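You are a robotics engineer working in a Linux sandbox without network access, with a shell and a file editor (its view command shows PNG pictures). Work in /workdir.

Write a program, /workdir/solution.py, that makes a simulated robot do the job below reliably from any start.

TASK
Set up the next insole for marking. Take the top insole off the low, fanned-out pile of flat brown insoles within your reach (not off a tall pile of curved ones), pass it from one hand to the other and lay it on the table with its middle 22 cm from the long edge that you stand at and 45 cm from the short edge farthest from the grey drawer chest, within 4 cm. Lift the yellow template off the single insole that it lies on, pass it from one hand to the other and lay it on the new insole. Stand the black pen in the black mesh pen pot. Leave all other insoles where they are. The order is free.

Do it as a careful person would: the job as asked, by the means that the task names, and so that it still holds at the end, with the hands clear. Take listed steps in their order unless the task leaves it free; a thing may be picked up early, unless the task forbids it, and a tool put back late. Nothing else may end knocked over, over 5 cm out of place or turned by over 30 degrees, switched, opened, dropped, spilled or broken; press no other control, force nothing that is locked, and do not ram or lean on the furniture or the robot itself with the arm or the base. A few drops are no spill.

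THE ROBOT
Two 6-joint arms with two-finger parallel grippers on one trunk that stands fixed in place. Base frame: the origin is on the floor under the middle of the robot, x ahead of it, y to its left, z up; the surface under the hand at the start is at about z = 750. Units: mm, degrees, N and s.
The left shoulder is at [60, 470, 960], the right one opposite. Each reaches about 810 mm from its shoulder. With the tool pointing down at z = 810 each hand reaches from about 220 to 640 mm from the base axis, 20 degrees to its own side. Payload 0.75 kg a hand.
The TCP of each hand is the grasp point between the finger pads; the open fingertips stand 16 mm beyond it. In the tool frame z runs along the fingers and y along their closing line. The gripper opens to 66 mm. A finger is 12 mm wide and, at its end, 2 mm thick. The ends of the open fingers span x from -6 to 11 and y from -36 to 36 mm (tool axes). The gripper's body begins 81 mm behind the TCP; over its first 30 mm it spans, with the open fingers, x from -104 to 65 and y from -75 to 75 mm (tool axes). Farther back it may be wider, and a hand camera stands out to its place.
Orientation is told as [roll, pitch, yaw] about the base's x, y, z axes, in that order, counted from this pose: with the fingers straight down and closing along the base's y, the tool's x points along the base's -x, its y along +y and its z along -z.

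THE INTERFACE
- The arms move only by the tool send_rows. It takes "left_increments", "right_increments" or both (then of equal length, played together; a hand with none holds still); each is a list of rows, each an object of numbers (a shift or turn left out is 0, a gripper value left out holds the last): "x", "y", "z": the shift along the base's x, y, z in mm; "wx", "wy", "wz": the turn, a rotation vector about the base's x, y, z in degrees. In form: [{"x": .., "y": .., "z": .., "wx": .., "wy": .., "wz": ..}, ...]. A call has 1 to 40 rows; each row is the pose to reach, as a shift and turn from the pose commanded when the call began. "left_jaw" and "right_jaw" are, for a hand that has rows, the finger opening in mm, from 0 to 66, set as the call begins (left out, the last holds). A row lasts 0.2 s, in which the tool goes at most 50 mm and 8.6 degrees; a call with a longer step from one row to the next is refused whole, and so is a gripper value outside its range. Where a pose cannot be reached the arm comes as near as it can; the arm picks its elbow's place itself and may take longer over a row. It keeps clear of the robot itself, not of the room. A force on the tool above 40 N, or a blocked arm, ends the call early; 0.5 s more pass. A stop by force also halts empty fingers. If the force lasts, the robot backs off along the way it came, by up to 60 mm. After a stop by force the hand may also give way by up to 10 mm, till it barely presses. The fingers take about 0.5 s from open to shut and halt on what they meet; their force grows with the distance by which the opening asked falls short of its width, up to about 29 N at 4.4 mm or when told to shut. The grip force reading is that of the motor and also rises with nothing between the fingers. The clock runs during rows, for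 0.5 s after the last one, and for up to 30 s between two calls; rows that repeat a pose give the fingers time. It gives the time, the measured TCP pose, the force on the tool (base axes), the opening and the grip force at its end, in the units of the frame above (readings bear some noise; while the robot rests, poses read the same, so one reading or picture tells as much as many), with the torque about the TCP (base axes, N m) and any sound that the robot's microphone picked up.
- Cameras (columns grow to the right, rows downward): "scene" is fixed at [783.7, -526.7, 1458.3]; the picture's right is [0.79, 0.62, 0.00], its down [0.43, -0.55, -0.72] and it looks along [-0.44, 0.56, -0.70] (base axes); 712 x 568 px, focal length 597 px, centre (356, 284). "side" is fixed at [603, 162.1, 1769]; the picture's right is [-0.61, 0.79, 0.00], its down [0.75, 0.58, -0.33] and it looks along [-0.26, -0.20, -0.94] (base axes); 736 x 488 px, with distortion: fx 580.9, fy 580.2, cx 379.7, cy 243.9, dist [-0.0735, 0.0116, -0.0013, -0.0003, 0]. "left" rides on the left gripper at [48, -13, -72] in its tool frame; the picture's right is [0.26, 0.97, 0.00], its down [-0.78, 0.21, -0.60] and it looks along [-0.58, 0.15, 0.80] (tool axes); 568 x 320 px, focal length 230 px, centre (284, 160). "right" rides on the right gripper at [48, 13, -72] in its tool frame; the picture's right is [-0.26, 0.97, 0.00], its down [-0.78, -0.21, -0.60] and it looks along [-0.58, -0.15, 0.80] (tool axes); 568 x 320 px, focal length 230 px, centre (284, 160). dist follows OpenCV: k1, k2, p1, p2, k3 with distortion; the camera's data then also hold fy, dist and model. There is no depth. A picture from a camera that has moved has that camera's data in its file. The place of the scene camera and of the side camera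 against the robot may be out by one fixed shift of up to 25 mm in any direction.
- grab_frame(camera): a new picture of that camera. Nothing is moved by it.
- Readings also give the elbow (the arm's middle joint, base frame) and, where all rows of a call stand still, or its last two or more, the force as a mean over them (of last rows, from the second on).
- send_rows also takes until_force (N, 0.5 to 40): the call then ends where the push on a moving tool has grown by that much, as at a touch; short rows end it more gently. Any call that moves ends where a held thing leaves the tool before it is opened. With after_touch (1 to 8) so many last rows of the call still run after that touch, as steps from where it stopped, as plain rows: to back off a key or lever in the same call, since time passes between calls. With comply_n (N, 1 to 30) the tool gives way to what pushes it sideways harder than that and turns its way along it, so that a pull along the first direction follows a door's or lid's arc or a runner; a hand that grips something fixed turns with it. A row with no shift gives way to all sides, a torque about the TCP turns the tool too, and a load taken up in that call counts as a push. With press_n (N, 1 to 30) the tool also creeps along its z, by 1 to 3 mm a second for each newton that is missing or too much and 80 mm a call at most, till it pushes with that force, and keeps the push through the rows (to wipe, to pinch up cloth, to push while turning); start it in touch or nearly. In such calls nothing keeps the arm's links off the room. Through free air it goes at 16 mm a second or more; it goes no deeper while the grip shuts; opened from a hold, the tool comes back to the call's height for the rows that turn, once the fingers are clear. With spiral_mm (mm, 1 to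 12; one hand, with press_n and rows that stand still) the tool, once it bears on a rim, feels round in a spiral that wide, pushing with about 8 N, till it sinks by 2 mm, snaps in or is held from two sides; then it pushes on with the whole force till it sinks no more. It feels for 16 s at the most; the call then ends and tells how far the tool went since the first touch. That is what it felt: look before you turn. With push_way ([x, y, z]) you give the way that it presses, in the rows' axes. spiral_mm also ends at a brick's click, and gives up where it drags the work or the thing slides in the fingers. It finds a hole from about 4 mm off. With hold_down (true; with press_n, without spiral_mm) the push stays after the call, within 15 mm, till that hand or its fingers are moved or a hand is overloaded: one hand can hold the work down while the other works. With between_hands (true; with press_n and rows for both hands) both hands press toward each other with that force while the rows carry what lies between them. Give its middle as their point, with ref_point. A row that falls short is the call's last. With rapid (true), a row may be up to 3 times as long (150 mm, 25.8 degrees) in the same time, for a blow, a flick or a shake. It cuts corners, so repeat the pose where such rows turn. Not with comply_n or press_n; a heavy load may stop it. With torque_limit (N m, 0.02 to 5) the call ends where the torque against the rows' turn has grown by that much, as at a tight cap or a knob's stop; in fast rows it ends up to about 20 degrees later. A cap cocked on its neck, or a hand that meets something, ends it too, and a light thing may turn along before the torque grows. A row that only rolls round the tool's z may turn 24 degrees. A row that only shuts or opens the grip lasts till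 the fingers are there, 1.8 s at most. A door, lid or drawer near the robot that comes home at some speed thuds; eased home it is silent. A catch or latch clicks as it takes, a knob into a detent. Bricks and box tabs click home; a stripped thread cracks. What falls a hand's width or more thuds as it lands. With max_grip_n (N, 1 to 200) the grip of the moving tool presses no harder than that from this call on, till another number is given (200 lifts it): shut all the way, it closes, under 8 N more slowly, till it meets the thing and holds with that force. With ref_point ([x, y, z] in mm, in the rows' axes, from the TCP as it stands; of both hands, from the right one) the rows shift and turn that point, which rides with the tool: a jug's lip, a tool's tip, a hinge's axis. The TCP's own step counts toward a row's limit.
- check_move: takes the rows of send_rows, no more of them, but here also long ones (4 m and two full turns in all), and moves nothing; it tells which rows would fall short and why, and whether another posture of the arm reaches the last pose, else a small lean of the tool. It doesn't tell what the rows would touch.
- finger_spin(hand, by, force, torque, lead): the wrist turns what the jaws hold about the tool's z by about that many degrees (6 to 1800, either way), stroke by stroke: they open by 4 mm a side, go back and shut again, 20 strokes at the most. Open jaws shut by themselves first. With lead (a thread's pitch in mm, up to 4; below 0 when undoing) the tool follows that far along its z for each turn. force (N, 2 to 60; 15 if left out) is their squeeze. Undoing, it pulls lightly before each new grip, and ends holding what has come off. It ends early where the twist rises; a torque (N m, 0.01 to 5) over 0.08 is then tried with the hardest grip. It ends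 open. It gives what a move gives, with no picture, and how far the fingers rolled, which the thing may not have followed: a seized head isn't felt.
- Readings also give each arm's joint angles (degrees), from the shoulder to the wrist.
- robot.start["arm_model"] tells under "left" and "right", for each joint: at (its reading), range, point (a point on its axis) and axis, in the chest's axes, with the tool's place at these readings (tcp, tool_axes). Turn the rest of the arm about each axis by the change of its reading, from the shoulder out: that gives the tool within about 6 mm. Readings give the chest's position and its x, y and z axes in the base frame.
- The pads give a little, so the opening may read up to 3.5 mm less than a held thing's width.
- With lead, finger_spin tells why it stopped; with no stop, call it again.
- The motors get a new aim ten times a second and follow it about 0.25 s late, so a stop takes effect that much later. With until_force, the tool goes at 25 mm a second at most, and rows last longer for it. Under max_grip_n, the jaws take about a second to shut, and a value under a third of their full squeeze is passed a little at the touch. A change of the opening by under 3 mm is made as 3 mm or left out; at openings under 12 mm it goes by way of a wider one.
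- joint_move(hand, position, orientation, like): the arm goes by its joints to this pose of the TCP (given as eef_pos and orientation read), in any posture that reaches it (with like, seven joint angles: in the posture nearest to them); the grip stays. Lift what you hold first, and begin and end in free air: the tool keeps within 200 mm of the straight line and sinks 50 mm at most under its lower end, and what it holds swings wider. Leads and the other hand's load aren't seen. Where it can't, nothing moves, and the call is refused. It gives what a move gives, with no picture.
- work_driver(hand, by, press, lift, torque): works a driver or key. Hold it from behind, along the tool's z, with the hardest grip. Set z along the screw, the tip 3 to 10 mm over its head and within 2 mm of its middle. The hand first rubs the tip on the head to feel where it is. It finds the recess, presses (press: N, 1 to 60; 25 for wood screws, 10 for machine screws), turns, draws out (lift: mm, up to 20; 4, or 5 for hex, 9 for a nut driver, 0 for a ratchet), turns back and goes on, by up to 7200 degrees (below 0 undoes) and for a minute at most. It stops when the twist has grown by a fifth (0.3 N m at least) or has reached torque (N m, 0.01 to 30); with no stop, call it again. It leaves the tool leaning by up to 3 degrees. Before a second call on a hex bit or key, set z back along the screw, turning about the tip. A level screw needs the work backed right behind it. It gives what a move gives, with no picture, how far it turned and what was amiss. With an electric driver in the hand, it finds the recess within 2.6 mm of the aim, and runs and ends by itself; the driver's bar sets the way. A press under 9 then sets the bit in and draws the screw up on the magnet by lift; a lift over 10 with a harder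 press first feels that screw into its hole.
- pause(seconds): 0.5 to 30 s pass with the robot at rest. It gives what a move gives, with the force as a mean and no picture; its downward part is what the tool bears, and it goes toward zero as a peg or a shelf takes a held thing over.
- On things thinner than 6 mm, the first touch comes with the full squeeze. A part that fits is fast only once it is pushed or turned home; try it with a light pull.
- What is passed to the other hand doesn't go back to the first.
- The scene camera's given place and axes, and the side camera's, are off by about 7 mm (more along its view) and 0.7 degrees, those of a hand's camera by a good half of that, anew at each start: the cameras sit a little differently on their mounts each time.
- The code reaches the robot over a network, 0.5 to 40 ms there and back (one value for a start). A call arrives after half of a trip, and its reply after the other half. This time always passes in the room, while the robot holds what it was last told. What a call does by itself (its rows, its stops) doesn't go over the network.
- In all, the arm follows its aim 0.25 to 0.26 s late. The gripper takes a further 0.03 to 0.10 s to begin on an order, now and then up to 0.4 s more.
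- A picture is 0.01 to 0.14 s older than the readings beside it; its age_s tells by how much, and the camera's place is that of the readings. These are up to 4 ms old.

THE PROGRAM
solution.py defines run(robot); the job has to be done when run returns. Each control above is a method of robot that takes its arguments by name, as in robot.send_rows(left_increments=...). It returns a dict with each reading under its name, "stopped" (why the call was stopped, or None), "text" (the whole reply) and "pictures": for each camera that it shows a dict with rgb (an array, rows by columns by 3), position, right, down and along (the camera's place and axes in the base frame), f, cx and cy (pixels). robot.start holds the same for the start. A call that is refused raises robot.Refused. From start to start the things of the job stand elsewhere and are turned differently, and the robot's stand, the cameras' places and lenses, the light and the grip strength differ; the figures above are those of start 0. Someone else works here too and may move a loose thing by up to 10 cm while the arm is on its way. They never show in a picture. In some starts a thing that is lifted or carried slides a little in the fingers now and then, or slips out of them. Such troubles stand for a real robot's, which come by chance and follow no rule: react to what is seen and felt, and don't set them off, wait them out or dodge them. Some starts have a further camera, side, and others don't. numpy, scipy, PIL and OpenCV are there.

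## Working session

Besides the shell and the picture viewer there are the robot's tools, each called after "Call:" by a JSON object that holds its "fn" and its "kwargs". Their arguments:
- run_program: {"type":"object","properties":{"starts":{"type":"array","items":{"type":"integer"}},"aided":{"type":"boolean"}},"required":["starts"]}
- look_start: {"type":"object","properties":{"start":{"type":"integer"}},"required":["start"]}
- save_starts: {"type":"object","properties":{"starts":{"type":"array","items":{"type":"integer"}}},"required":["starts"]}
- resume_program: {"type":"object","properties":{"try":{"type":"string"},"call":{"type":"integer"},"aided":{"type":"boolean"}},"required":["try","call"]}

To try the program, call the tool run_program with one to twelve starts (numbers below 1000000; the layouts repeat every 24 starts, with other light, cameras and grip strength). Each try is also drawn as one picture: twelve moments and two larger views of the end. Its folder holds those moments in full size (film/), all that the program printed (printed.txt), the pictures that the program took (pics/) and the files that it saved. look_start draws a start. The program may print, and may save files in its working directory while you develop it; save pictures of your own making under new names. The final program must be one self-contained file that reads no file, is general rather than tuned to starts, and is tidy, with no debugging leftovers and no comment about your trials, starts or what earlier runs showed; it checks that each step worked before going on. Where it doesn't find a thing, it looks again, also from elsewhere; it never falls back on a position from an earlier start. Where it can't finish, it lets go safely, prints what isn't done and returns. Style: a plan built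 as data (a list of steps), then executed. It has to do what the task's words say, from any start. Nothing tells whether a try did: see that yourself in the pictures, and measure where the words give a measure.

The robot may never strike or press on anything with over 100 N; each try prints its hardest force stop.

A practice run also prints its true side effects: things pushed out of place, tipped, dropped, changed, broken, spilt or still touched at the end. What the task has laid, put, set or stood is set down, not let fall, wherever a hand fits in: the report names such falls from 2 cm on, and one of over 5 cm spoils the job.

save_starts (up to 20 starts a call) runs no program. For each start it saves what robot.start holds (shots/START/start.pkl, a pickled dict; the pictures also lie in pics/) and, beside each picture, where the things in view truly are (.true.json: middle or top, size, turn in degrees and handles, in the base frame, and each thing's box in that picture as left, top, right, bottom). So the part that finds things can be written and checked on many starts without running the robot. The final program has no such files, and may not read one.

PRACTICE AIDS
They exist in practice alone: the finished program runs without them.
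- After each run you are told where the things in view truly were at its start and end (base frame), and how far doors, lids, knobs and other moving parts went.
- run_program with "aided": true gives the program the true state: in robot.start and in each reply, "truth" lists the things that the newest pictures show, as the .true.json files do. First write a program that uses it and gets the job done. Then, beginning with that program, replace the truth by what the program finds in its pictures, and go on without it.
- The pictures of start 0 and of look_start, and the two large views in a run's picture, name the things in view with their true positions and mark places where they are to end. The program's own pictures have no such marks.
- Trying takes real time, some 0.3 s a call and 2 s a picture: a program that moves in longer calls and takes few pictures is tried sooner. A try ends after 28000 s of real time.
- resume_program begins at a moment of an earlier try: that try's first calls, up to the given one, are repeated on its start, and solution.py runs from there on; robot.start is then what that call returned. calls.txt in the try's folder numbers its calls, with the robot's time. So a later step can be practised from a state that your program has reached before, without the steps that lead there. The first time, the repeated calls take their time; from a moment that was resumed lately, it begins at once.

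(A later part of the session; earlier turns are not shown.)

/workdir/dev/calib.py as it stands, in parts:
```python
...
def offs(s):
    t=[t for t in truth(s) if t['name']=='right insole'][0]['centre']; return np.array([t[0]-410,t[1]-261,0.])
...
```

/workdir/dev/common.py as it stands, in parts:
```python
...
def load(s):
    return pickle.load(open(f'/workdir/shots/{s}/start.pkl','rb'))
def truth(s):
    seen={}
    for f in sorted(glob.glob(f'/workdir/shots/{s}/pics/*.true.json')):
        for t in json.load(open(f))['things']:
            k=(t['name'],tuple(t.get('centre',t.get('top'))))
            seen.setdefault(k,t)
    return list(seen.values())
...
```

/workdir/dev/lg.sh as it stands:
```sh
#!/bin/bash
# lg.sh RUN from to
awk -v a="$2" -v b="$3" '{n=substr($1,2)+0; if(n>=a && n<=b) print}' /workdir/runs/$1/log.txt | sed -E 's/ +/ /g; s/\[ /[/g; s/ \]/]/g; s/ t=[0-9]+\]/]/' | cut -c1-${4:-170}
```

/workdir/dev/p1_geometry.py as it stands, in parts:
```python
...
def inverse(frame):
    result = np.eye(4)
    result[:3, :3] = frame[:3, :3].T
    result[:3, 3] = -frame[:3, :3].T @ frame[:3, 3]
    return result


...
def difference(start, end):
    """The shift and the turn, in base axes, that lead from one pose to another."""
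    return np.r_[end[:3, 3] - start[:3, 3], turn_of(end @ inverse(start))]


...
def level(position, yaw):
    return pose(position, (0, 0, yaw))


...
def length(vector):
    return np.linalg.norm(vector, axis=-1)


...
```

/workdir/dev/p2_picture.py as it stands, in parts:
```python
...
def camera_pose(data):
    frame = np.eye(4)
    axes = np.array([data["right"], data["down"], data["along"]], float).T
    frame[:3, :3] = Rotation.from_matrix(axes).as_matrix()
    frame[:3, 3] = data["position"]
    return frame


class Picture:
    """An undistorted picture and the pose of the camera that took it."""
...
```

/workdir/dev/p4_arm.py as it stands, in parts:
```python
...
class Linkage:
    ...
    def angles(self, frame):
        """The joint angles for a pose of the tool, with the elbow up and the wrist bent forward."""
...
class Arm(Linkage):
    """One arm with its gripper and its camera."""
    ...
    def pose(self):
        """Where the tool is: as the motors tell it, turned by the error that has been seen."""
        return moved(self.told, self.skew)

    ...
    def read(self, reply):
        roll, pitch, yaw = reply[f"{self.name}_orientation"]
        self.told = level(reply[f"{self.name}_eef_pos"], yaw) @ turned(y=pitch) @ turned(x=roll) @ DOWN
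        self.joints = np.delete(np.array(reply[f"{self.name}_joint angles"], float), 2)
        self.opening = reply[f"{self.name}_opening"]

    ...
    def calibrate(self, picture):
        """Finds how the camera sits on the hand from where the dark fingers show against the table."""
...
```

View /workdir/start0/pics/000_scene.png

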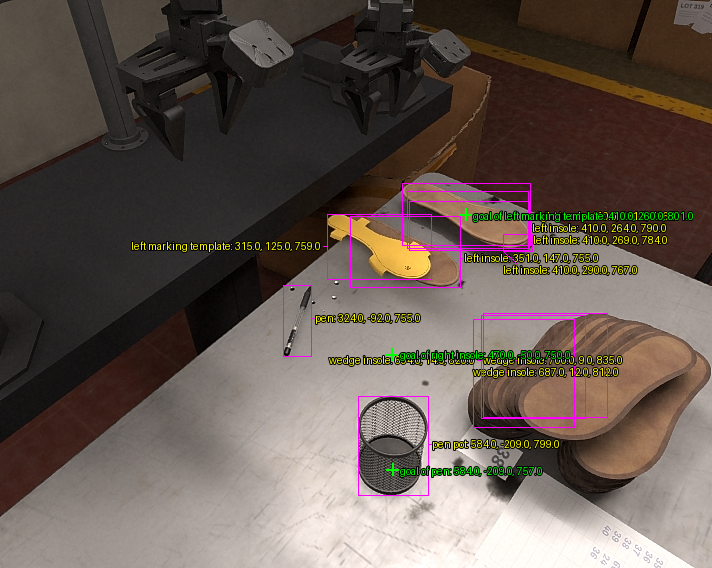

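```bash
cd /workdir/dev; ./lg.sh 017_start11 0 400 150 | grep -v "fit .* q=0.[0-5]" | cut -c1-150 | head -230
```

```text
[1] l move 362 -> [320.8 400.1 1000. -0. -0. -15.] err [-2.5 0.7 6.5 -1.1 0.5 0.2] F [12.9, -5.2, 4.1] op 66.0
[2] r move 155 -> [320.8 -400.1 1000. 0. -0. 15.] err [-2.7 -0.6 1.5 0.6 0.4 -0.4] F [13.7, 4.7, 3.8] op 66.0
[2] == find right pen pot
[3] truth ins(510,161,796 y0 t0) tem(415,25,759 y-5 t3) pen(424,-192,755 y-63 t0) pot(556,-324,799 y-87 t0)
[5] r move 236 -> [538.2 -316.2 986. 0. -0. 14.6] err [1.3 -0.4 -4.6 0.3 0.1 0.3] F [-21.5, -8.0, -6.6] op 66.0
[6] fit pot pic 6 [567.3 -327.9 752.8 -1.6 -3.6 0.] d [9.3 -16.9 2.8 -1.6 -3.6 0.] q=0.86
[6] fit pot pic 6 [567.3 -327.9 752.8 -1.6 -3.6 0.] d [0.3 -1.9 2.8 -1.6 -3.6 0.] q=0.86
[6] found pen pot [552.8 -321.5 751.3 -0. -0. 0.1] skew [1.6 3.6 0.] cal True
[6] == find right pen
[7] r move 235 -> [320.8 -400.1 1000. 0. -0. 15.] err [-0.8 -1.8 2.5 -0.1 -0. -0.2] F [13.5, 4.7, 1.4] op 66.0
[10] r move 224 -> [462.8 -252.4 916. 0. -0. 116.] err [-2.3 -1.6 -3.2 0.1 1.7 -0.2] F [-14.3, -9.4, -1.0] op 66.0
[11] fit pen pic 11 [419.6 -188. 748.4 1.4 -1.4 118.1] d [-7.9 -8. -1.6 1.6 0.4 2.1] q=0.97
[11] fit pen pic 11 [419.7 -188.1 748.8 1.3 -1.2 118.1] d [-0.3 2. -1.2 1.5 0.4 2.1] q=0.97
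[11] fit pen pic 11 [422.9 -194.7 751.4 -0.3 -0.5 -62.2] d [3. -2.1 1.4 -0.5 -0.2 1.8] q=0.69
[11] fit pen pic 11 [421.8 -192.7 748.1 0.5 0.4 -62.5] d [-5.7 -12.6 -1.9 0.7 0.1 1.5] q=0.65
[11] fit pen pic 11 [422.9 -194.5 751.3 -0.1 -0.4 -62.2] d [3. -4.4 1.3 -0.3 -0.3 1.8] q=0.67
[11] found pen [420.9 -192.3 746.9 -0. -0. 118.1] skew [0.1 3.2 0.] cal True
[11] == take_pen
[12] r move 40 -> [443.9 -235.5 883.2 5.2 -3.1 118.] err [-2.6 0.7 -4.3 -0.2 0.4 0.2] F [2.8, -0.3, 6.5] op 66.0
[13] fit pen pic 13 [421.2 -191.3 746. 0.2 -0.1 118.2] d [0.3 1. -0.9 0.2 0.1 0.1] q=0.95
[13] rel [-51.2 2.9 116.9 0.5 -4.9 0.1]
[14] r move 72 -> [444.4 -234.5 807.1 5.4 -3.2 118.1] err [-4.3 -1.6 -4.2 -0.2 0.7 0.1] F [2.4, 1.5, 6.2] op 66.0
[15] fit pen pic 15 [421.2 -190.8 748.3 0. -0. 118.5] d [-0. 0.5 2.3 -0.1 -0.1 0.2] q=0.86
[15] rel [-52.7 5.1 38.6 0.8 -5.4 -0.1]
[16] r move 8 -> [444.5 -233.8 809.6 5.2 -3.1 118.4] err [-1.4 -0.1 -2.7 -0.3 0.5 0.] F [-4.3, -2.1, -6.4] op 66.0
[17] fit pen pic 17 [421.1 -190.2 747.6 0.2 -0.2 118.3] d [-0.1 0.6 -0.7 0.2 0.1 -0.1] q=0.86
[17] rel [-52.8 1.8 43.2 0.6 -4.9 0.1]
[18] r move 29 -> [444.3 -233.3 777.7 5.3 -3.3 118.2] err [-4.3 0.1 -0.9 -0.2 0.3 0.1] F [2.5, 1.5, 6.7] op 36.0
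[19] fit pen pic 19 [421.2 -189.5 748.1 0.1 -0.1 118.6] d [0.1 0.7 0.5 -0.1 -0. 0.2] q=0.74
[19] rel [-51.1 4.6 12.6 0.5 -5. -0.1]
[20] r move 8 -> [444.6 -232.5 770.3 5.3 -3.2 118.5] err [-1.8 2.1 -1.4 0.4 0.2 0.] F [-11.9, -7.3, 4.5] op 36.0
[24] r move 1 -> [444.4 -230.4 766. 5.5 -3.8 118.4] err [0. 0.3 -0.3 0.1 0. -0.2] F [3.6, 2.7, -4.8] op 36.0
[24] touch_down 3.699999999999932 [444.4 -230.1 765.7 5.6 -3.8 118.2]
[25] r jaw 0 -> 8.1 33.2 moved [0.1 0.5 0.6 0. -0.1 -0.]
[26] r move 25 -> [444.5 -229.6 791.3 5.6 -3.9 118.1] err [-1.8 -0.5 -5. -0. 0.4 0.2] F [1.5, 1.0, -10.1] op 8.1
[27] r move 130 -> [442.7 -230.1 916.3 6. -3.6 118.3] err [2.9 1.3 -0.4 -0.1 0. 0.1] F [0.2, 0.9, -9.5] op 8.1
[27] == find right pen pot
[28] r move 176 -> [562.6 -339.5 987.3 0. -0. 118.6] err [3.3 1.3 5.7 0.7 -0.6 -0.2] F [-23.8, -5.8, -7.3] op 8.1
[29] truth ins(510,161,796 y0 t0) tem(415,25,759 y-5 t3) pen(545,-300,977 y-62 t5) pot(556,-324,799 y-87 t0)
[29] fit pot pic 29 [552.3 -330.2 752.5 -1.1 1.3 0.] d [-0.5 -8.7 1.3 -1.1 1.3 -0.] q=0.73
[29] fit pot pic 29 [552.3 -330.2 752.5 -1.1 1.3 -0.] d [-1.5 -1.7 2.5 -1.1 1.3 -0.] q=0.73
[29] found pen pot [557.6 -325.7 752.5 0. 0. -0.] skew [1.2 2. 0.] cal True
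[29] == stand_pen
[30] r move 24 -> [561.3 -325.9 1012.3 -96.8 19.7 127.2] err [2.1 1.3 0.6 -0.5 1. 1.6] F [3.0, 0.7, 4.7] op 8.1
[31] r move 14 -> [561.3 -325.9 999.3 -96.8 19.7 127.2] err [0. -0.4 1.8 -0.2 -0. 0.4] F [2.4, 0.2, 6.4] op 8.1
[32] truth ins(510,161,796 y0 t0) tem(415,25,759 y-5 t3) pen(573,-347,951 y-34 t84) pot(556,-324,799 y-87 t0)
[33] r move 110 -> [561.3 -325.9 891.3 -96.8 19.7 127.2] err [-1.5 -0.6 1.4 -0.1 -0.1 -0.] F [-9.2, -8.1, 6.7] op 8.1
[40] r move 1 -> [561.5 -325.1 875. -97.9 20. 126.8] err [0. -0.2 -0.3 0.1 -0. -0.1] F [1.5, 0.5, -8.7] op 8.1
[40] touch_down 18.5 [561.5 -325.3 874.7 -97.8 20. 126.7]
[41] r jaw 45 -> 45.1 0.0 moved [0.1 -0.1 1.3 -0.1 -0.3 -0.1]
[42] r move 45 -> [521.6 -308. 887.2 -98.1 20.1 126.3] err [-2.1 -1.4 -3.9 -0.8 0.6 0.] F [10.4, 6.6, -11.1] op 45.1
[43] r move 80 -> [519.5 -309.4 963.3 -97.9 21.1 127.1] err [0. 2.6 0. 0.3 -0.2 0.4] F [-1.6, 0.6, -9.7] op 45.1
[43] == check_pen
[43] == find right pen pot
[44] r move 48 -> [537. -344.9 987.7 -12.5 -6.4 157.4] err [-0.2 1.3 2.9 -0.3 0.3 -0.9] F [-18.5, -4.4, -4.6] op 45.1
[45] truth ins(510,161,796 y0 t0) tem(415,25,759 y-5 t3) pen(575,-347,829 y-29 t85) pot(556,-324,799 y-87 t0)
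[45] fit pot pic 45 [558. -325.1 753.2 -0.1 -0.2 -0.] d [0.4 0.6 0.7 -0.1 -0.2 0.] q=0.84
[45] fit pot pic 45 [558.1 -325.1 753.4 -0.3 -0.1 0.] d [-0.5 -0.4 3.4 -0.3 -0.1 0.] q=0.84
[45] found pen pot [557.6 -323.6 753.5 -0. -0. 0.] skew [1.6 2.1 0.] cal True
[46] r move 224 -> [320.8 -400.1 1000. 0. -0. 15.] err [1. 0.5 8. -1.8 2.1 -0.3] F [13.9, 4.9, 1.5] op 45.1
[46] == find left insole
[49] l move 257 -> [425.5 172.9 956. -0. -0. 0.] err [0.1 1.8 -0.8 0.5 -0.8 -0.3] F [-14.2, 12.2, -4.1] op 66.0
[50] fit ins pic 50 [500.4 146.2 781.4 -2.9 0.9 -2.3] d [-26.5 6.5 29.4 -2.9 0.9 -2.3] q=0.68
[50] fit ins pic 50 [496.2 148.3 791.4 -2.9 3.9 -2.9] d [-10.6 4.6 21.4 -2.9 3.9 -2.9] q=0.98
[50] found insole [507.4 156.2 795.5 0. 0. -3.] skew [2.8 -3.9 -0.1] cal False
[50] == find_goal
[50] == find left table's corner
[51] l move 253 -> [320.8 400.1 1000. -0. -0. -15.] err [-0.4 -1.4 4.1 -0.7 0.3 0.3] F [14.7, -3.9, 1.1] op 66.0
[54] l move 183 -> [355.3 232.4 936. -0. -0. -3.] err [-1. 0.4 -1. 0.4 0.4 0.1] F [-10.2, 8.5, 0.0] op 66.0
[55] fit corner pic 55 [358.3 294.8 744.2 0.8 -1.8 -2.] d [-6.7 -17.2 -5.8 0.7 -1.8 1.] q=0.98
[55] fit corner pic 55 [356.7 292.7 751.3 1.1 -1.4 -1.8] d [1.7 3.7 1.3 1.1 -1.4 -1.8] q=0.97
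[55] fit corner pic 55 [358.6 295.3 742.1 -0. -2.2 -2.1] d [-16.4 -18.7 -7.9 -0.2 -2.2 6.9] q=0.98
[55] found table's corner [352.4 292.3 743.4 -0. -0. -2.] skew [2.1 -2.2 -0.1] cal True
[55] goal [556.5 -165.1 750. -0. -0. -2.]
[55] == find left insole
[56] l move 99 -> [417. 160.9 961.5 -0. -0. -3.] err [-0.6 0.7 -5.2 0.4 0.1 0.3] F [-13.7, 13.0, -4.9] op 66.0
[57] fit ins pic 57 [503.6 152. 794.7 -0.6 1.8 -3.] d [-3.8 -4.2 -0.8 -0.6 1.8 -0.] q=0.97
[57] fit ins pic 57 [503.6 151.9 794.7 -0.8 1.7 -3.] d [1.3 -3.1 4.7 -0.7 1.8 3.] q=0.97
[57] fit ins pic 57 [503.6 151.9 794.7 -0.9 1.7 -3.] d [-18.6 0.8 24.7 -0.9 1.7 -3.] q=0.97
[57] found insole [508.6 153.6 797.4 0. 0. -3.] skew [2.7 -4. -0.1] cal True
[57] == take insole
[58] l move 105 -> [464.1 147.3 864.3 10.1 4.7 -2.6] err [-0.5 1.2 -3. 0.3 -0. -0.1] F [-22.2, 15.7, -1.1] op 66.0
[59] fit ins pic 59 [507.3 157.3 793.3 -1.5 0.8 -2.7] d [-1.3 3.6 -4.1 -1.4 0.8 0.3] q=0.93
[59] rel [-49.7 -9.3 52.1 11.7 4.2 0.2]
[60] l move 31 -> [463.3 151.6 830.9 8.6 5.5 -2.4] err [-2. 1.3 -1.7 0.3 0. -0.] F [1.8, -2.9, 5.9] op 66.0
[61] fit ins pic 61 [506.9 157.9 793.7 -1.8 0.3 -2.3] d [-0.4 0.6 0.4 -0.3 -0.5 0.4] q=0.92
[61] rel [-51.3 -5.1 20. 10.6 5.5 -0.]
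[62] l move 12 -> [462.6 151.7 817.5 8.3 5.1 -2.] err [-2.4 2.1 -3.1 0.3 0.3 0.2] F [2.3, -3.3, 5.9] op 66.0
[63] fit ins pic 63 [506.4 158.3 793.8 -1.8 -0. -2.1] d [-0.5 0.4 0.1 -0.1 -0.3 0.2] q=0.91
[63] rel [-51.9 -4.4 5.3 10.3 5.6 0.5]
[64] l move 5 -> [462.2 157. 817.1 8.2 4.8 -1.8] err [-4.3 3.1 -10.3 0.9 1. 0.1] F [20.2, -16.9, -4.7] op 66.0
[65] fit ins pic 65 [506.4 158.8 794. -1.7 -0.3 -2.1] d [0. 0.5 0.2 0.1 -0.2 0.] q=0.93
[65] rel [-54.4 1.6 -1.7 10.6 6.2 0.4]
[66] l move 5 -> [462.2 158.6 810.9 1.4 4.7 -2.] err [-2.6 2.6 0. 0.4 0.4 0.8] F [16.9, -13.3, -1.7] op 66.0
[67] truth ins(511,161,798 y0 t3) tem(415,25,759 y-5 t3) pen(575,-347,829 y-29 t85) pot(556,-324,799 y-87 t0)
[67] fit ins pic 67 [508.6 158.9 798.2 -3.9 0.1 -2.] d [2.2 0.1 4.2 -2.2 0.4 0.1] q=0.93
[67] rel [-55. 0.9 -2.8 5.4 5.1 0.9]
[68] l jaw 0 -> 41.9 26.5 moved [0.5 -1.4 2.2 -0.4 -0.4 -0.1]
[69] l move 25 -> [460.1 159.6 838. 1.2 4.7 -1.4] err [0.1 1.6 -3.4 0.2 0.5 0.2] F [0.1, -0.7, -9.1] op 40.6
[69] == hand_over insole
[70] l move 5 -> [460.2 161.2 839.6 1.4 5.2 -1.2] err [0.1 0. 0.6 -0.1 -0.1 0.] F [-0.6, -1.3, -8.8] op 40.6
[71] l move 147 -> [375.1 41.5 839.1 4.2 5.5 20.7] err [1. 0.8 8.2 0.8 -1.1 0.] F [-14.3, 18.8, 0.3] op 40.6
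[72] l move 16 -> [375.1 41.5 831.1 4.2 5.5 20.7] err [-2.8 -0.3 -0.9 0.3 0.1 0.1] F [2.0, -2.9, 4.5] op 40.6
[73] truth ins(421,59,817 y18 t0) tem(415,25,759 y-5 t3) pen(575,-347,829 y-29 t85) pot(556,-324,799 y-87 t0)
[73] fit ins pic 73 [419.8 53.6 813.2 -0.3 -0.2 12.7] d [3. -5.9 -2.5 -0.5 -0.3 -7.3] q=0.78
[74] r move 365 -> [234.1 -54.4 927.7 4.7 -45.1 12.2] err [-0.7 -0.6 -2.6 -0.9 -0.5 -0.3] F [1.0, -13.7, 1.6] op 66.0
[75] r move 85 -> [261. 17.1 890.7 4.7 -45.1 12.2] err [-1.3 -0.5 -6. -0.6 0.1 0.2] F [-3.9, -15.8, 3.0] op 66.0
[76] truth ins(421,60,815 y18 t0) tem(415,25,759 y-5 t3) pen(575,-347,829 y-29 t85) pot(556,-324,799 y-87 t0)
[76] fit ins pic 76 [412.7 85.6 808.4 0.8 1.1 18.8] d [-7.1 32. -4.7 0.9 1.4 6.] q=0.76
[77] r move 62 -> [298.2 39.3 842.2 4.7 -45.1 12.2] err [-0.7 0. -5.5 -0. 0.2 -0.] F [-5.0, -15.1, 4.5] op 66.0
[78] fit ins pic 78 [419.3 70.2 809.1 -1.6 -0.2 14.3] d [-1.6 2.4 -2.3 -1.3 -0.1 1.5] q=0.66
[78] rel [-117.8 -0.9 13.1 0.8 -45. -2.]
[79] r move 4 -> [297.3 39.1 840.3 4. -45. 14.2] err [0.5 2.4 -1.1 0.1 -0.1 0.1] F [0.2, 1.5, -4.4] op 66.0
[80] fit ins pic 80 [419.8 70.6 808.5 -3.5 -1. 14.4] d [0.5 0.4 -0.6 -1.8 -0.9 0.2] q=0.72
[80] rel [-117.4 0.9 17.1 2. -44.5 -0.8]
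[81] r move 1 -> [297.3 40. 838.6 2.3 -45.7 15.1] err [-0.1 1.6 -0.6 -0.1 -0.2 0.3] F [-2.2, -11.6, 2.9] op 66.0
[82] truth ins(421,61,814 y18 t0) tem(415,25,759 y-5 t3) pen(575,-347,829 y-29 t85) pot(556,-324,799 y-87 t0)
[82] fit ins pic 82 [419.7 71.2 808.2 -3.5 -0.8 14.6] d [-0. 0.6 -0.3 0. 0.2 0.2] q=0.70
[82] rel [-117.8 0.5 16. -0.1 -45.3 0.2]
[83] r move 27 -> [317.1 44. 819.1 2.5 -45.5 15.3] err [0.6 0.8 -0.3 -0.5 -0.1 0.6] F [-5.7, -14.1, 5.2] op 66.0
[84] rel [-95.4 -1.2 -3.8 0.6 -43.1 2.2]
[85] r move 3 -> [314.5 44.4 819.1 2. -47.4 13.8] err [1. 0.8 0.5 0.1 -0.3 0.1] F [-2.4, -14.5, 5.3] op 66.0
[86] truth ins(421,61,813 y18 t0) tem(415,25,759 y-5 t3) pen(575,-347,829 y-29 t85) pot(556,-324,799 y-87 t0)
[86] rel [-94.3 -0.6 -4. 2.7 -43.2 1.7]
[87] r move 4 -> [311.1 44.8 819.9 -0.2 -49.8 12.1] err [0.5 0.6 0.1 -0. -0.4 0.] F [-2.2, -17.3, 5.1] op 66.0
[88] truth ins(421,61,813 y19 t0) tem(415,25,759 y-5 t3) pen(575,-347,829 y-29 t85) pot(556,-324,799 y-87 t0)
[88] rel [-95.4 -1.1 -3.5 0.5 -46.2 1.5]
[89] r move 2 -> [309.3 44.9 820.2 -0.8 -49. 10.6] err [-0.5 0.1 -0.6 -0.4 -0.2 -0.1] F [-2.7, -15.2, 4.8] op 66.0
[90] rel [-98.9 -1. -3.7 -0.9 -44.8 -0.2]
[91] r jaw 0 -> 35.4 30.6 moved [0.1 0.3 0.3 0.2 -0. -0.5]
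[92] l jaw 66 -> 65.9 0.1 moved [-0.2 2. -4.3 0.3 0.5 0.3]
[93] l move 25 -> [376.8 42.9 851. 4.8 5.9 21.] err [0.1 -1. -1.4 0.4 0.3 -0.2] F [-3.4, 3.7, -7.2] op 65.9
[94] l move 100 -> [386.9 101.9 929.6 5.3 6.1 20.8] err [2.7 -3.2 2. 0. -0.1 -0.1] F [18.0, -19.7, -0.2] op 65.9
[95] l move 317 -> [320.8 400.1 1000. -0. -0. -15.] err [-1.9 -0.4 14.2 -1.8 1. -0.4] F [14.3, -4.8, 2.0] op 65.9
[95] == lay insole
[96] truth ins(420,63,810 y19 t1) tem(415,25,759 y-5 t3) pen(575,-347,829 y-29 t85) pot(556,-324,799 y-87 t0)
[97] r move 285 -> [455.1 -198.6 811.1 6.1 -44.5 16.3] err [-4.1 -0.1 -2.2 -0.1 1.1 -0.1] F [8.6, 9.6, -11.3] op 37.2
[98] r move 23 -> [455.1 -198.6 786.1 6.1 -44.5 16.3] err [0. 1.9 5.1 0.5 -0.1 0.3] F [-8.2, -5.3, 8.2] op 37.2
[99] truth ins(563,-160,787 y27 t6) tem(415,25,759 y-5 t3) pen(575,-347,829 y-29 t85) pot(556,-324,799 y-87 t0)
[99] fit ins pic 99 [561. -153.4 770.7 9. 4.8 23.9] d [4.7 9.3 -9.4 7.5 6.1 5.6] q=0.64
[100] r move 18 -> [444.9 -194.9 775.7 -4. -49.6 14.4] err [1. -1.1 1. 0. -0.3 0.3] F [-6.1, -9.1, 6.8] op 37.2
[105] r move 1 -> [447.8 -194.3 766.5 -4. -50.6 14.4] err [0.1 1. -0.6 -0.1 0.1 0.3] F [-2.4, 1.0, -2.5] op 37.1
[105] touch_down 11.0 [447.9 -193.3 765.9 -4. -50.6 14.7]
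[106] r jaw 66 -> 66.0 0.1 moved [2.1 0.3 3.1 0.5 -0.5 -0.1]
[107] r move 45 -> [415. -195.3 797.2 -3.6 -51.2 14.4] err [-0.6 -2.8 -2.9 -0.8 0.3 -0.2] F [8.4, 7.1, -12.5] op 66.0
[108] r move 80 -> [414.4 -198.1 874.3 -4.4 -50.7 14.6] err [0.7 4. 2. 0.1 -0.1 0.1] F [-1.5, 0.2, -9.9] op 66.0
[108] == check_insole
[108] == find right insole
[109] r move 73 -> [473.6 -191.3 920.2 0. -0. 18.4] err [2.4 3.3 1.6 0.3 -0.3 -1.] F [-18.4, -11.6, -2.7] op 66.0
[110] truth ins(561,-173,756 y21 t0) tem(415,25,759 y-5 t3) pen(575,-347,829 y-29 t85) pot(556,-324,799 y-87 t0)
[110] fit ins pic 110 [566.7 -176. 755.7 0.4 -1.2 16.4] d [7.1 -13.3 1.5 0.6 -0.2 -2.] q=1.00
[110] fit ins pic 110 [566.7 -176. 755.7 0.4 -1.3 16.4] d [-3.7 -0.2 3.7 0.6 -1.2 -1.6] q=1.00
[110] fit ins pic 110 [566.6 -176. 755.8 0.4 -1.2 16.4] d [-3.7 -4.2 -14.2 0.6 -1.1 -1.6] q=1.00
[110] found insole [563.2 -177.6 753.8 -0. 0. 16.4] skew [0.1 1.7 -6.] cal True
[111] r move 274 -> [320.8 -400.1 1000. 0. -0. 15.] err [3.6 3.1 7.7 0.7 -0.4 -0.1] F [13.7, 5.8, 1.3] op 66.0
[111] == find left template
[114] l move 371 -> [335. 42.1 918. -0. -0. -6.] err [-0.6 3.1 -4. 0.9 -0.5 0.2] F [-11.9, 18.0, -2.4] op 65.9
[115] fit tpl pic 115 [412. 21.3 757.9 3.1 -1. -7.8] d [-8. -11.8 5.9 3. -1.1 -1.8] q=0.94
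[115] fit tpl pic 115 [412. 21.4 757.9 3.1 -1. -7.8] d [-3.2 1.1 5.9 3.1 -1.1 -1.8] q=0.94
[115] fit tpl pic 115 [411.9 21.3 758.1 3.1 -0.9 -7.8] d [4.8 -3. -13.9 3.1 -1.1 -1.8] q=0.94
[115] found template [411.9 21.3 758.1 3.1 -0.9 -7.8] skew [2.7 -4. -0.1] cal True
[115] == take template
[116] l move 108 -> [395. 22.5 827.5 3.5 4.1 -7.6] err [-1.3 0.4 -2. -0. -0.1 0.3] F [-19.5, 23.5, -0.1] op 51.0
[117] fit tpl pic 117 [414.1 23.2 756.8 2.3 -1.2 -8.] d [2.1 1.8 -1.3 -0.8 -0.2 -0.3] q=0.98
[117] rel [-24.5 -0.2 53.8 0.7 5.2 0.6]
[118] l move 30 -> [397.6 26.5 796.2 2.7 3.8 -7.9] err [-2.6 2. -1.6 0.3 0.1 0.] F [2.5, -3.9, 5.6] op 51.0
[119] fit tpl pic 119 [413.5 23.4 757. 2.6 -1.2 -7.5] d [-0.5 0.3 0.1 0.2 -0.1 0.5] q=0.98
[119] rel [-24.3 4.3 22.4 0.1 5.1 -0.5]
[120] l move 3 -> [396.9 26.5 796.3 2.9 3.8 -7.4] err [-1.1 1.8 -4. 0.2 0.6 -0.2] F [-18.2, 21.1, 1.7] op 51.0
[121] fit tpl pic 121 [413.7 23.6 757. 2.5 -1.3 -7.5] d [0.2 0.2 0.1 -0. -0. -0.] q=0.97
[121] rel [-23.7 3.8 20.2 0. 5.6 -0.3]
[122] l move 4 -> [397.1 26.8 796.4 2.9 3.7 -7.4] err [-0. 0. -0.2 0. 0.3 0.3] F [-5.4, 6.8, -3.0] op 51.0
[123] fit tpl pic 123 [413.8 23.7 757.1 2.5 -1.2 -7.6] d [0.1 0. 0.1 -0. 0. -0.1] q=0.98
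[123] rel [-22. 2.6 23.9 0. 5.2 0.3]
[124] l move 13 -> [397.6 27.4 783. 2.8 3.8 -7.5] err [-1.8 0.9 -1. 0.5 -0.1 0.1] F [3.1, -2.5, 5.1] op 51.0
[125] fit tpl pic 125 [413.5 23.9 757. 2.7 -1.3 -7.5] d [-0.4 0.2 -0.2 0.2 -0.1 0.1] q=0.93
[125] rel [-23.2 3.3 10. 0.1 5. -0.]
[126] l move 1 -> [397.2 28. 782.8 3. 3.7 -7.4] err [0.2 0.6 -1.8 0.2 0.4 0.] F [2.0, -2.6, 3.8] op 51.0
[127] fit tpl pic 127 [413.7 23.8 756.7 2.6 -1.3 -7.4] d [0.3 -0.1 -0.2 -0.1 -0. 0.1] q=0.93
[127] rel [-22.2 3.9 9. 0.2 5.4 -0.1]
[128] l move 5 -> [397.6 27.7 776.1 2.9 3.7 -7.3] err [-1.5 1.8 0.1 0.6 -0. 0.1] F [0.8, -0.6, 7.8] op 51.0
[129] truth ins(561,-173,756 y21 t0) tem(415,25,758 y-5 t3) pen(575,-347,829 y-29 t85) pot(556,-324,799 y-87 t0)
[129] fit tpl pic 129 [413.5 23.6 754.9 2.6 -1.8 -7.4] d [-0.2 -0.2 -1.8 0. -0.5 0.] q=0.92
[129] rel [-23.4 4.8 6.1 0.5 5.5 0.]
[130] l jaw 0 -> 34.1 33.2 moved [0.3 -0.2 -0.7 0. -0.3 0.1]
[131] l move 25 -> [396.5 29.3 800.5 3.5 3.4 -7.1] err [-1. 2.7 -11.6 1. 0.7 -0.1] F [2.0, -1.2, -9.5] op 34.1
[131] == hand_over template
[132] l move 52 -> [395.5 32. 840.9 4.5 4.1 -7.2] err [2. -2.3 1.7 0. 0. -0.1] F [0.4, -0.9, -8.2] op 34.1
[133] l move 15 -> [402.5 43.3 840.9 -0.4 5.3 20.1] err [1.4 -1.7 5.3 0.9 -1.3 0.2] F [16.5, -19.4, -5.5] op 34.1
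[134] l move 13 -> [402.5 43.3 832.9 -0.4 5.3 20.1] err [-1.8 1.8 -2.2 0.1 0.1 0.8] F [8.8, -11.6, 0.6] op 34.1
[135] l move 3 -> [402.5 43.3 832.9 -0.4 5.3 20.1] err [-0.9 1.1 0.2 -0.1 0.2 -0.1] F [-12.7, 12.4, -3.1] op 34.1
[136] truth ins(561,-173,756 y21 t0) tem(421,49,811 y21 t2) pen(575,-347,829 y-29 t85) pot(556,-324,799 y-87 t0)
[136] fit tpl pic 136 [419.8 47.2 809.8 -0.4 1.7 18.1] d [0.8 1.3 -2.5 -0.5 1.5 -1.8] q=0.94
[137] r move 343 -> [248.9 -70.7 933.7 6.7 -42.9 17.2] err [-1.8 -0.6 -3.5 -0.8 -0.4 0.2] F [0.2, -12.5, 0.2] op 66.0
[138] r move 85 -> [275.5 1.4 896.5 6.7 -42.9 17.2] err [-1.5 -0.6 -4.7 -0.6 0. -0.] F [-3.6, -14.5, 3.2] op 66.0
[139] truth ins(561,-173,756 y21 t0) tem(421,49,812 y21 t2) pen(575,-347,829 y-29 t85) pot(556,-324,799 y-87 t0)
[139] fit tpl pic 139 [408.3 57.8 805.2 2.1 2.8 18.1] d [-11.6 10.5 -4.6 2.3 1.5 0.] q=0.68
[140] r move 57 -> [300.1 19.4 845.4 6.7 -42.9 17.2] err [-0.1 -0.8 -4.7 -0.8 0.2 -0.1] F [-4.9, -13.4, 5.4] op 66.0
[141] truth ins(561,-173,756 y21 t0) tem(422,49,813 y21 t2) pen(575,-347,829 y-29 t85) pot(556,-324,799 y-87 t0)
[141] fit tpl pic 141 [407.5 56.2 805.3 -0.8 2. 18.4] d [-3.1 2. -1.3 -0.4 0.2 0.3] q=0.77
[141] rel [-107.3 -2. 16.7 -0.5 -44.8 -0.3]
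[142] r move 5 -> [297.4 21. 844.7 6.5 -42.6 17.7] err [-0.6 2.5 -1.7 0.3 -0.2 -0.1] F [0.5, 0.7, -3.6] op 66.0
[143] fit tpl pic 143 [407.5 56. 806.1 -1.3 1.9 18.5] d [0. -0.2 0.9 -0.5 -0.1 0.1] q=0.77
[143] rel [-108.5 3.8 18.5 0.8 -45.2 -0.4]
[144] r move 26 -> [315.5 26.6 825.1 6.1 -42.7 18.] err [0.2 0.4 -0.7 -0.4 -0.2 0.5] F [-5.4, -13.8, 4.3] op 66.0
[145] fit tpl pic 145 [405.4 56.5 805.8 -0.8 2.2 18.4] d [-2.1 0.6 -0.3 0.4 0.4 -0.1] q=0.66
[145] rel [-87.1 -0.2 0.1 -0.6 -45.3 0.9]
[146] r jaw 0 -> 38.9 33.1 moved [0.1 1.4 0.2 0.1 -0.2 0.1]
[147] l jaw 66 -> 66.0 0.0 moved [1.7 -0.4 1.7 -0.2 -0.1 0.2]
[148] l move 25 -> [408.2 44.1 859.9 -0.8 5.3 20.1] err [0.4 -0.6 0.2 0.2 0.2 -0.4] F [-2.5, 1.7, -7.0] op 66.0
[149] l move 100 -> [418.6 103.5 940.1 -0.5 5.5 19.7] err [3.9 -2.1 2.7 -0.4 -0. 0.1] F [20.0, -18.6, 0.7] op 66.0
[150] l move 321 -> [320.8 400.1 1000. -0. -0. -15.] err [-1.4 1.1 15.4 -1.6 0.8 0.1] F [13.9, -4.6, 1.9] op 66.0
[150] == lay template
[151] truth ins(561,-173,756 y21 t0) tem(423,50,811 y21 t2) pen(575,-347,829 y-29 t85) pot(556,-324,799 y-87 t0)
[151] fit tpl pic 151 [404.1 56.5 804.8 -0.6 2.8 18.9] d [-2.2 0.1 0.3 -0.2 0.5 0.6] q=0.72
[152] r move 279 -> [473.8 -202.5 822.5 5.9 -45.8 15.9] err [-4.6 -0.7 -6.7 -0.4 1.6 0.2] F [8.7, 8.6, -11.0] op 38.9
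[153] truth ins(561,-173,756 y21 t0) tem(578,-182,814 y19 t2) pen(575,-347,829 y-29 t85) pot(556,-324,799 y-87 t0)
[153] fit ins pic 153 [542.5 -169.7 741.5 -1.4 2.7 18.8] d [-20.7 7.8 -12.3 -1.8 2.5 2.5] q=0.82
[154] r move 34 -> [454.3 -198.4 785.2 6.9 -45.7 18.2] err [-2.4 0. 3.7 0.2 0.2 0.2] F [3.3, 1.6, 5.7] op 38.9
[155] truth ins(561,-173,756 y21 t0) tem(560,-172,792 y22 t4) pen(575,-347,829 y-29 t85) pot(556,-324,799 y-87 t0)
[155] fit tpl pic 155 [539.4 -169. 774.6 -0.3 0.3 19.2] d [-0.4 0.3 -0.2 -0.6 -0. 0.1] q=0.68
[156] r move 17 -> [454.7 -198.8 772.1 7.4 -45.8 17.9] err [-1.7 -2. -0.9 -0.2 -0.1 0.2] F [-8.4, -5.1, 8.0] op 38.9
[160] r move 1 -> [457.2 -198.3 767.9 7.5 -47.1 18.4] err [0.7 0.4 0.6 0. -0.3 0.] F [-0.3, 1.4, 0.2] op 38.9
[160] touch_down 4.100000000000023 [457.9 -197.9 768.5 7.5 -47.4 18.5]
[161] r jaw 66 -> 65.9 0.2 moved [0.7 -0.2 0.8 -0.3 -0.2 0.1]
[162] r move 45 -> [427. -208.7 799.5 7.2 -47.5 18.7] err [-3.5 -2.8 -4.4 -0.3 0.8 -0.2] F [8.8, 5.9, -13.1] op 65.9
[163] r move 80 -> [423.5 -211.5 875.1 7. -46.6 18.6] err [-0.7 2.3 0. 0.5 0.3 -0.1] F [-0.7, 2.5, -8.9] op 65.9
[163] == check_template
[163] == find right template
[164] r move 65 -> [465.2 -196.4 923.3 0. -0. 19.3] err [0.2 0.1 0.1 -0.2 0. -0.4] F [-16.0, -9.5, -2.5] op 65.9
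```

```bash
cd /workdir/dev; cat ba.py | head -70; cat rt.py; sed -n 1,30p calib.py; python3 -c "
import common
for t in common.truth(0): print(t)
" | cut -c1-220; cat ../runs/017_start11/printed.txt | tail -5; ls ../runs/017_start11 ../runs/017_start11/pics | head -30
```

```text
from rt import *
from calib import offs
def bundle(colour,st,band,views,closed,rounds,pxy=1.5,pz=2.,smooth=0):
    """views: [picture, frame, sigma6, weight]"""
    base=[np.array(c,float) for _,_,c in st]
    nrm=[unit(np.cross((np.roll(b,-1,0)-np.roll(b,1,0)) if closed else np.gradient(b,axis=0),(0,0,1))) for b in base]
    n=sum(map(len,base)); m=len(st)
    def stretches(x):
        o=[];k=0
        for j,b in enumerate(base):
            c=b+nrm[j]*x[k:k+len(b),None]; c[:,2]+=x[n+k:n+k+len(b)]; k+=len(b)
            o.append((st[j][0]+x[2*n+j],st[j][1]+x[2*n+m+j],np.vstack([c,c[:1]]) if closed else c))
        return o
    x=np.zeros(2*n+2*m+2); counts=Outline(colour,stretches(x)).counts
    mk=lambda x: Outline(colour,stretches(x),None if band is None else np.array(band)+x[-2:],counts)
    G=[v[1].copy() for v in views]
    def pts(O,p,T,use):
        P=O.silhouette(p,T)[0]
        if O.band is not None: P[use]=(O.points-O.normals*O.band[0]+(0,0,O.band[1]))[use]
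        return p.project(apply(T,P))
    for reach in rounds:
        O=mk(x); Os=[mk(x+.05*e) for e in np.eye(len(x))]; H=np.zeros((len(x),)*2); gs=np.zeros(len(x)); errs=[]
        for v,g in zip(views,G):
            p,T,sig,wt=v; sig=np.array(sig,float)
            T,_=O.refined(p,T,g,sig,(3,2)); v[1]=T
            P,nn,d,c=O.measure(p,T,reach); use=length(P-O.silhouette(p,T)[0])>1e-6
            w=np.sqrt(wt*c/(1+(d/(reach/2))**2))/.5; u=pts(O,p,T,use)
            Jp=np.array([((p.project(apply(moved(T,.05*e),P))-u)*nn).sum(1)/.05 for e in np.eye(6)]).T*w[:,None]
            Js=np.array([((pts(o,p,T,use)-u)*nn).sum(1)/.05 for o in Os]).T*w[:,None]
            A=Jp.T@Jp+np.diag(sig**-2); dv=np.linalg.solve(A,Jp.T@(d*w)+difference(T,g)/sig**2)
            H+=Js.T@Js-Js.T@Jp@np.linalg.solve(A,Jp.T@Js); gs+=Js.T@(d*w-Jp@dv); errs.append(np.abs(d[c>.3]).mean())
        pr=np.diag(np.r_[np.full(n,pxy),np.full(n,pz),np.full(m,.4),np.full(m,.5),.7,.7]**-2.*10)
        if smooth:
            D=np.eye(n); D=2*D-np.roll(D,1,0)-np.roll(D,-1,0); pr[n:2*n,n:2*n]+=smooth*D.T@D
        x+=np.linalg.solve(H+pr,gs-pr@x); e=np.array(errs); fx=np.array([v[2][0]<1 for v in views])
        print(reach,e[fx].mean().round(3) if fx.any() else '',e[~fx].mean().round(3),flush=True)
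    return stretches(x),mk(x),x
def runviews(globs,name,qmin=.6,keep=lambda f:True):
    V=[]
    for gl in globs:
        for r in sorted(glob.glob(f'/workdir/runs/{gl}*')):
            for f in {f[1]:f for f in pickle.load(open(r+'/fits.pkl','rb'))[0] if f[0]==name}.values():
                nm,num,raw,P,us,g,T,q=f
                if q>qmin and raw['rgb'].shape[0]==320 and keep(f):
                    p=Picture(raw); p.pose=P; p.usable=us; V.append([p,T,(10,10,10,3,3,3),1])
    return V
def oldviews(tag,O,T0):
    V=[]
    for r in ('005_start1','005_start7','005_start16','005_start19'):
        s=int(r.split('start')[1]); T=shifted(*offs(s))@T0
        for t,o,c in pickle.load(open(f'/workdir/runs/{r}/log.pkl','rb')):
            if t==tag and 'pictures' in o:
                p=Picture(list(o['pictures'].values())[0]); T,q=O.fit(p,T,10,3); V.append([p,T,(10,10,10,3,3,3),1])
    return V
def fixedviews(T0): return [[Picture(p),T0,(.3,.3,.3,.05,.05,.05),1] for p in pickle.load(open('cams2.pkl','rb')).values()]
if __name__=='__main__':
    V=oldviews('pile',INSOLE,shifted(410,261,790)); T=None
    for name,num,raw,P,us,g,T0,q in pickle.load(open('/workdir/runs/006_start2/fits.pkl','rb'))[0][:5]:
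        p=Picture(raw); p.pose=P; p.usable=us; T,q=INSOLE.fit(p,g,10,4) if T is None else INSOLE.fit(p,T); V.append([p,T,(10,10,10,3,3,3),1])
    st,O,x=bundle(brown,[(2.4,.35,[(a,b,arch(a)) for a,b in INSOLE_RIM[:-1]])],INSOLE.band,V+fixedviews(shifted(411,261.3,790)),True,(3,3,3,3,2,2,2),smooth=30)
    print(st[0][:2],O.band); print(np.c_[st[0][2][:-1],x[:30],x[30:60]].T)
    for v in V: print(p6(v[1]))
    save('z.png',sheet([draw(v[0],O,v[1],1.15)[::-1,::-1] for v in [V[3],V[7],V[11],V[-3],V[-2],V[-1]]],3))
from common import *
import sys
for f in sorted(glob.glob('/workdir/dev/p[0-9]*.py')): exec(compile(open(f).read(),f,'exec'))
np.set_printoptions(precision=1,suppress=True,linewidth=200)
def draw(p,O,T,k=1.5,reach=2,gamma=.7):
    P,n,d,w=O.measure(p,T,reach); u=p.project(apply(T,P)); im=cv2.resize((255*(p.rgb/255)**gamma).astype(np.uint8),None,fx=k,fy=k)
    for a,b,c in zip(u,d,w):
        if np.abs(a).max()<3000: cv2.circle(im,tuple((((a+.5)*k-.5)*16).astype(int)),16,(0,255,0) if c>.2 and abs(b)<1.2 else (255,0,0),-1,cv2.LINE_AA,4)
    return im
def p6(T): return np.r_[T[:3,3],turn_of(T)]
from common import *
from scipy.optimize import least_squares
from scipy.spatial.transform import Rotation as Rot
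X0,X1,Y0,Y1,RES=200,900,-520,460,1.5
def offs(s):
    t=[t for t in truth(s) if t['name']=='right insole'][0]['centre']; return np.array([t[0]-410,t[1]-261,0.])
def getcam(s,c):
    p=dict(load(s)['pictures'][c]); p['position']=p['position']-offs(s)
    A=np.array([p['right'],p['down'],p['along']]); u,_,v=np.linalg.svd(A); A=u@v
    p['right'],p['down'],p['along']=A
    return p
def moved(p,v):
    q=dict(p); R=Rot.from_rotvec(np.radians(v[3:])).as_matrix(); q['position']=p['position']+v[:3]
    for k in('right','down','along'): q[k]=R@p[k]
    return q
def prep(p):
    o=ortho(p,X0,X1,Y0,Y1,750,RES).astype(np.float32)
    g=o.mean(2); b=cv2.GaussianBlur(o,(0,0),1.5)
    sat=(b.max(2)-b.min(2))/(b.max(2)+8)
    tab=((sat<0.17)&(cv2.medianBlur(g.astype(np.uint8),21)>85)).astype(np.uint8)
    tab=cv2.erode(cv2.morphologyEx(tab,cv2.MORPH_CLOSE,np.ones((9,9))),np.ones((13,13))).astype(np.float32)
    tab*=cv2.erode((g>0).astype(np.uint8),np.ones((15,15)))
    l=np.log(g+10); m=cv2.GaussianBlur(l*tab,(0,0),6)/(cv2.GaussianBlur(tab,(0,0),6)+1e-4)
    h=np.clip(cv2.GaussianBlur(l,(0,0),0.8)-m,-.25,.25)*tab
    return h,tab
def matches(h,tab,ref,rt,S):
    out=[];W=22
    for i in range(W+S,h.shape[0]-W-S,20):
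        for j in range(W+S,h.shape[1]-W-S,20):
            if tab[i-W:i+W,j-W:j+W].mean()<.6 or rt[i-W:i+W,j-W:j+W].mean()<.6: continue
{'name': 'right insole', 'centre': [410.0, 261.0, 796.0], 'size': [254.0, 92.0, 11.0], 'yaw': 0.0, 'tilt': 0, 'foot_top_z': [790.0, 801.0], 'box': [341, 30, 455, 190]}
{'name': 'table marking spot', 'top': [500.0, -20.0, 750.0], 'size': [480.0, 220.0], 'yaw': -90.0}
{'name': 'left marking template', 'centre': [315.0, 125.0, 759.0], 'size': [231.0, 108.0, 13.0], 'yaw': -5.0, 'tilt': 3, 'foot_top_z': [748.0, 771.0], 'box': [270, 0, 348, 108]}
{'name': 'pen', 'centre': [324.0, -92.0, 755.0], 'size': [150.0, 10.0, 10.0], 'yaw': -63.0, 'tilt': 0, 'foot_top_z': [750.0, 761.0], 'box': [92, 0, 111, 5]}
{'name': 'pen pot', 'centre': [584.0, -209.0, 799.0], 'size': [80.0, 80.0, 98.0], 'yaw': -66.0, 'tilt': 0, 'foot_top_z': [750.0, 848.0]}
{'name': 'left insole', 'centre': [351.0, 147.0, 755.0], 'size': [254.0, 92.0, 11.0], 'yaw': -3.0, 'tilt': 1, 'foot_top_z': [747.0, 763.0], 'box': [279, 0, 378, 135]}
{'name': 'left insole', 'centre': [410.0, 264.0, 790.0], 'size': [254.0, 92.0, 11.0], 'yaw': 0.0, 'tilt': 0, 'foot_top_z': [784.0, 796.0], 'box': [340, 35, 456, 182]}
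{'name': 'left insole', 'centre': [410.0, 269.0, 784.0], 'size': [254.0, 92.0, 11.0], 'yaw': 0.0, 'tilt': 0, 'foot_top_z': [779.0, 790.0], 'box': [408, 34, 456, 145]}
{'name': 'left insole', 'centre': [410.0, 276.0, 778.0], 'size': [254.0, 92.0, 11.0], 'yaw': 0.0, 'tilt': 0, 'foot_top_z': [773.0, 784.0], 'box': [409, 34, 459, 146]}
{'name': 'left insole', 'centre': [410.0, 283.0, 773.0], 'size': [254.0, 92.0, 11.0], 'yaw': 0.0, 'tilt': 0, 'foot_top_z': [767.0, 778.0], 'box': [410, 35, 461, 146]}
{'name': 'left insole', 'centre': [410.0, 290.0, 767.0], 'size': [254.0, 92.0, 11.0], 'yaw': 0.0, 'tilt': 0, 'foot_top_z': [761.0, 773.0], 'box': [411, 36, 463, 147]}
{'name': 'left insole', 'centre': [410.0, 297.0, 761.0], 'size': [254.0, 92.0, 11.0], 'yaw': 0.0, 'tilt': 0, 'foot_top_z': [756.0, 767.0], 'box': [413, 37, 464, 148]}
{'name': 'left insole', 'centre': [410.0, 304.0, 756.0], 'size': [254.0, 92.0, 11.0], 'yaw': 0.0, 'tilt': 0, 'foot_top_z': [750.0, 761.0], 'box': [415, 37, 466, 149]}
{'name': 'wedge insole', 'centre': [687.0, 12.0, 812.0], 'size': [262.0, 92.0, 19.0], 'yaw': -102.0, 'tilt': 1, 'foot_top_z': [802.0, 823.0], 'box': [165, 195, 268, 243]}
{'name': 'wedge insole', 'centre': [700.0, 9.0, 835.0], 'size': [262.0, 92.0, 19.0], 'yaw': -103.0, 'tilt': 1, 'foot_top_z': [824.0, 846.0], 'box': [157, 209, 264, 260]}
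{'name': 'wedge insole', 'centre': [694.0, 14.0, 820.0], 'size': [262.0, 92.0, 19.0], 'yaw': -101.0, 'tilt': 1, 'foot_top_z': [809.0, 830.0], 'box': [161, 201, 268, 252]}
calls 166 pics 56 t 251.4
../runs/017_start11:
calls.txt
film
film.png
fits.pkl
log.txt
pics
printed.txt
sends.pkl
solution.py

../runs/017_start11/pics:
000_left.json
000_left.png
000_right.json
000_right.png
000_scene.json
000_scene.png
000_side.json
000_side.png
004_side.json
004_side.png
005_scene.json
005_scene.png
007_right.json
007_right.png
010_side.json
010_side.png
011_scene.json
011_scene.png
```

```bash
cd /workdir/dev; cat > j1.py <<'EOF'
from rt import *
import calib
class Fake:
    def __init__(s,st): s.start=st
OUT=[]
for r in sorted(glob.glob('/workdir/runs/01[67]_*')):
    s=int(r.split('start')[1]); F,M,PICS=pickle.load(open(r+'/fits.pkl','rb')); o=calib.offs(s); st=load(s)
    pot=[t for t in truth(s) if t['name']=='pen pot'][0]['centre']
    TR={'ins':level(o+(411,261.3,790),0),'pen':level(o+(324,-92,750),117),'pot':level((*pot[:2],750),0),'corner':level(o+(250,400,750),0),'tpl':level(o+(315,125,753),-5)}
    arms={n:Arm(Fake(st),n) for n in('left','right')}
    best={}
    for f in F:
        if f[2]['rgb'].shape[0]==320 and (f[1] not in best or f[7]>best[f[1]][7]): best[f[1]]=f
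    side=lambda raw:'left' if any(length(difference(camera_pose(raw),camera_pose(raw)))<1 for _ in[0]) and raw.get('name')=='left' else None
    import re
    cams={}
    for l in open(r+'/calls.txt'):
        m=re.match(r'\s*(\d+).*grab_frame.*?(left|right)',l)
        if m: cams[int(m[1])]=m[2]
    if not cams: print(open(r+'/calls.txt').read()[:600]); break
    for num,f in best.items():
        name,_,raw,P,us,g,T,q,pts=f; A=arms[cams[num]]
        p=Picture(raw); A.told=p.pose@inverse(A.told_mount)
        if not A.calibrated and name!='x':
            A.opening=66; A.calibrate(p)
    for num,f in best.items():
        name,_,raw,P,us,g,T,q,pts=f; A=arms[cams[num]]
        if q<.8 or length(T[:3,3]-TR[name][:3,3])>25 or not A.calibrated: continue
        told=camera_pose(raw)@inverse(A.told_mount); true=TR[name]@inverse(T)@P@inverse(A.mount)
        OUT.append((s,A.name,num,name,told,true,inverse(T)@P@inverse(A.mount),TR[name]))
        print(s,A.name[0],num,name,A.angles(told).round(),difference(told,true))
pickle.dump(OUT,open('j1.pkl','wb'))
EOF
python3 j1.py | awk 'NR<6 || NR%2==0' | head -90
```

```text
1 3.4 s send_rows
2 6.4 s send_rows
3 6.4 s grab_frame
4 6.5 s grab_frame
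5 10.0 s send_rows
6 10.1 s grab_frame
8 13.6 s grab_frame
10 22.2 s send_rows
12 25.1 s send_rows
14 27.1 s send_rows
16 28.6 s send_rows
18 30.1 s send_rows
20 32.0 s send_rows
22 33.6 s send_rows
24 36.1 s send_rows
26 40.5 s send_rows
28 45.6 s send_rows
30 50.3 s send_rows
```

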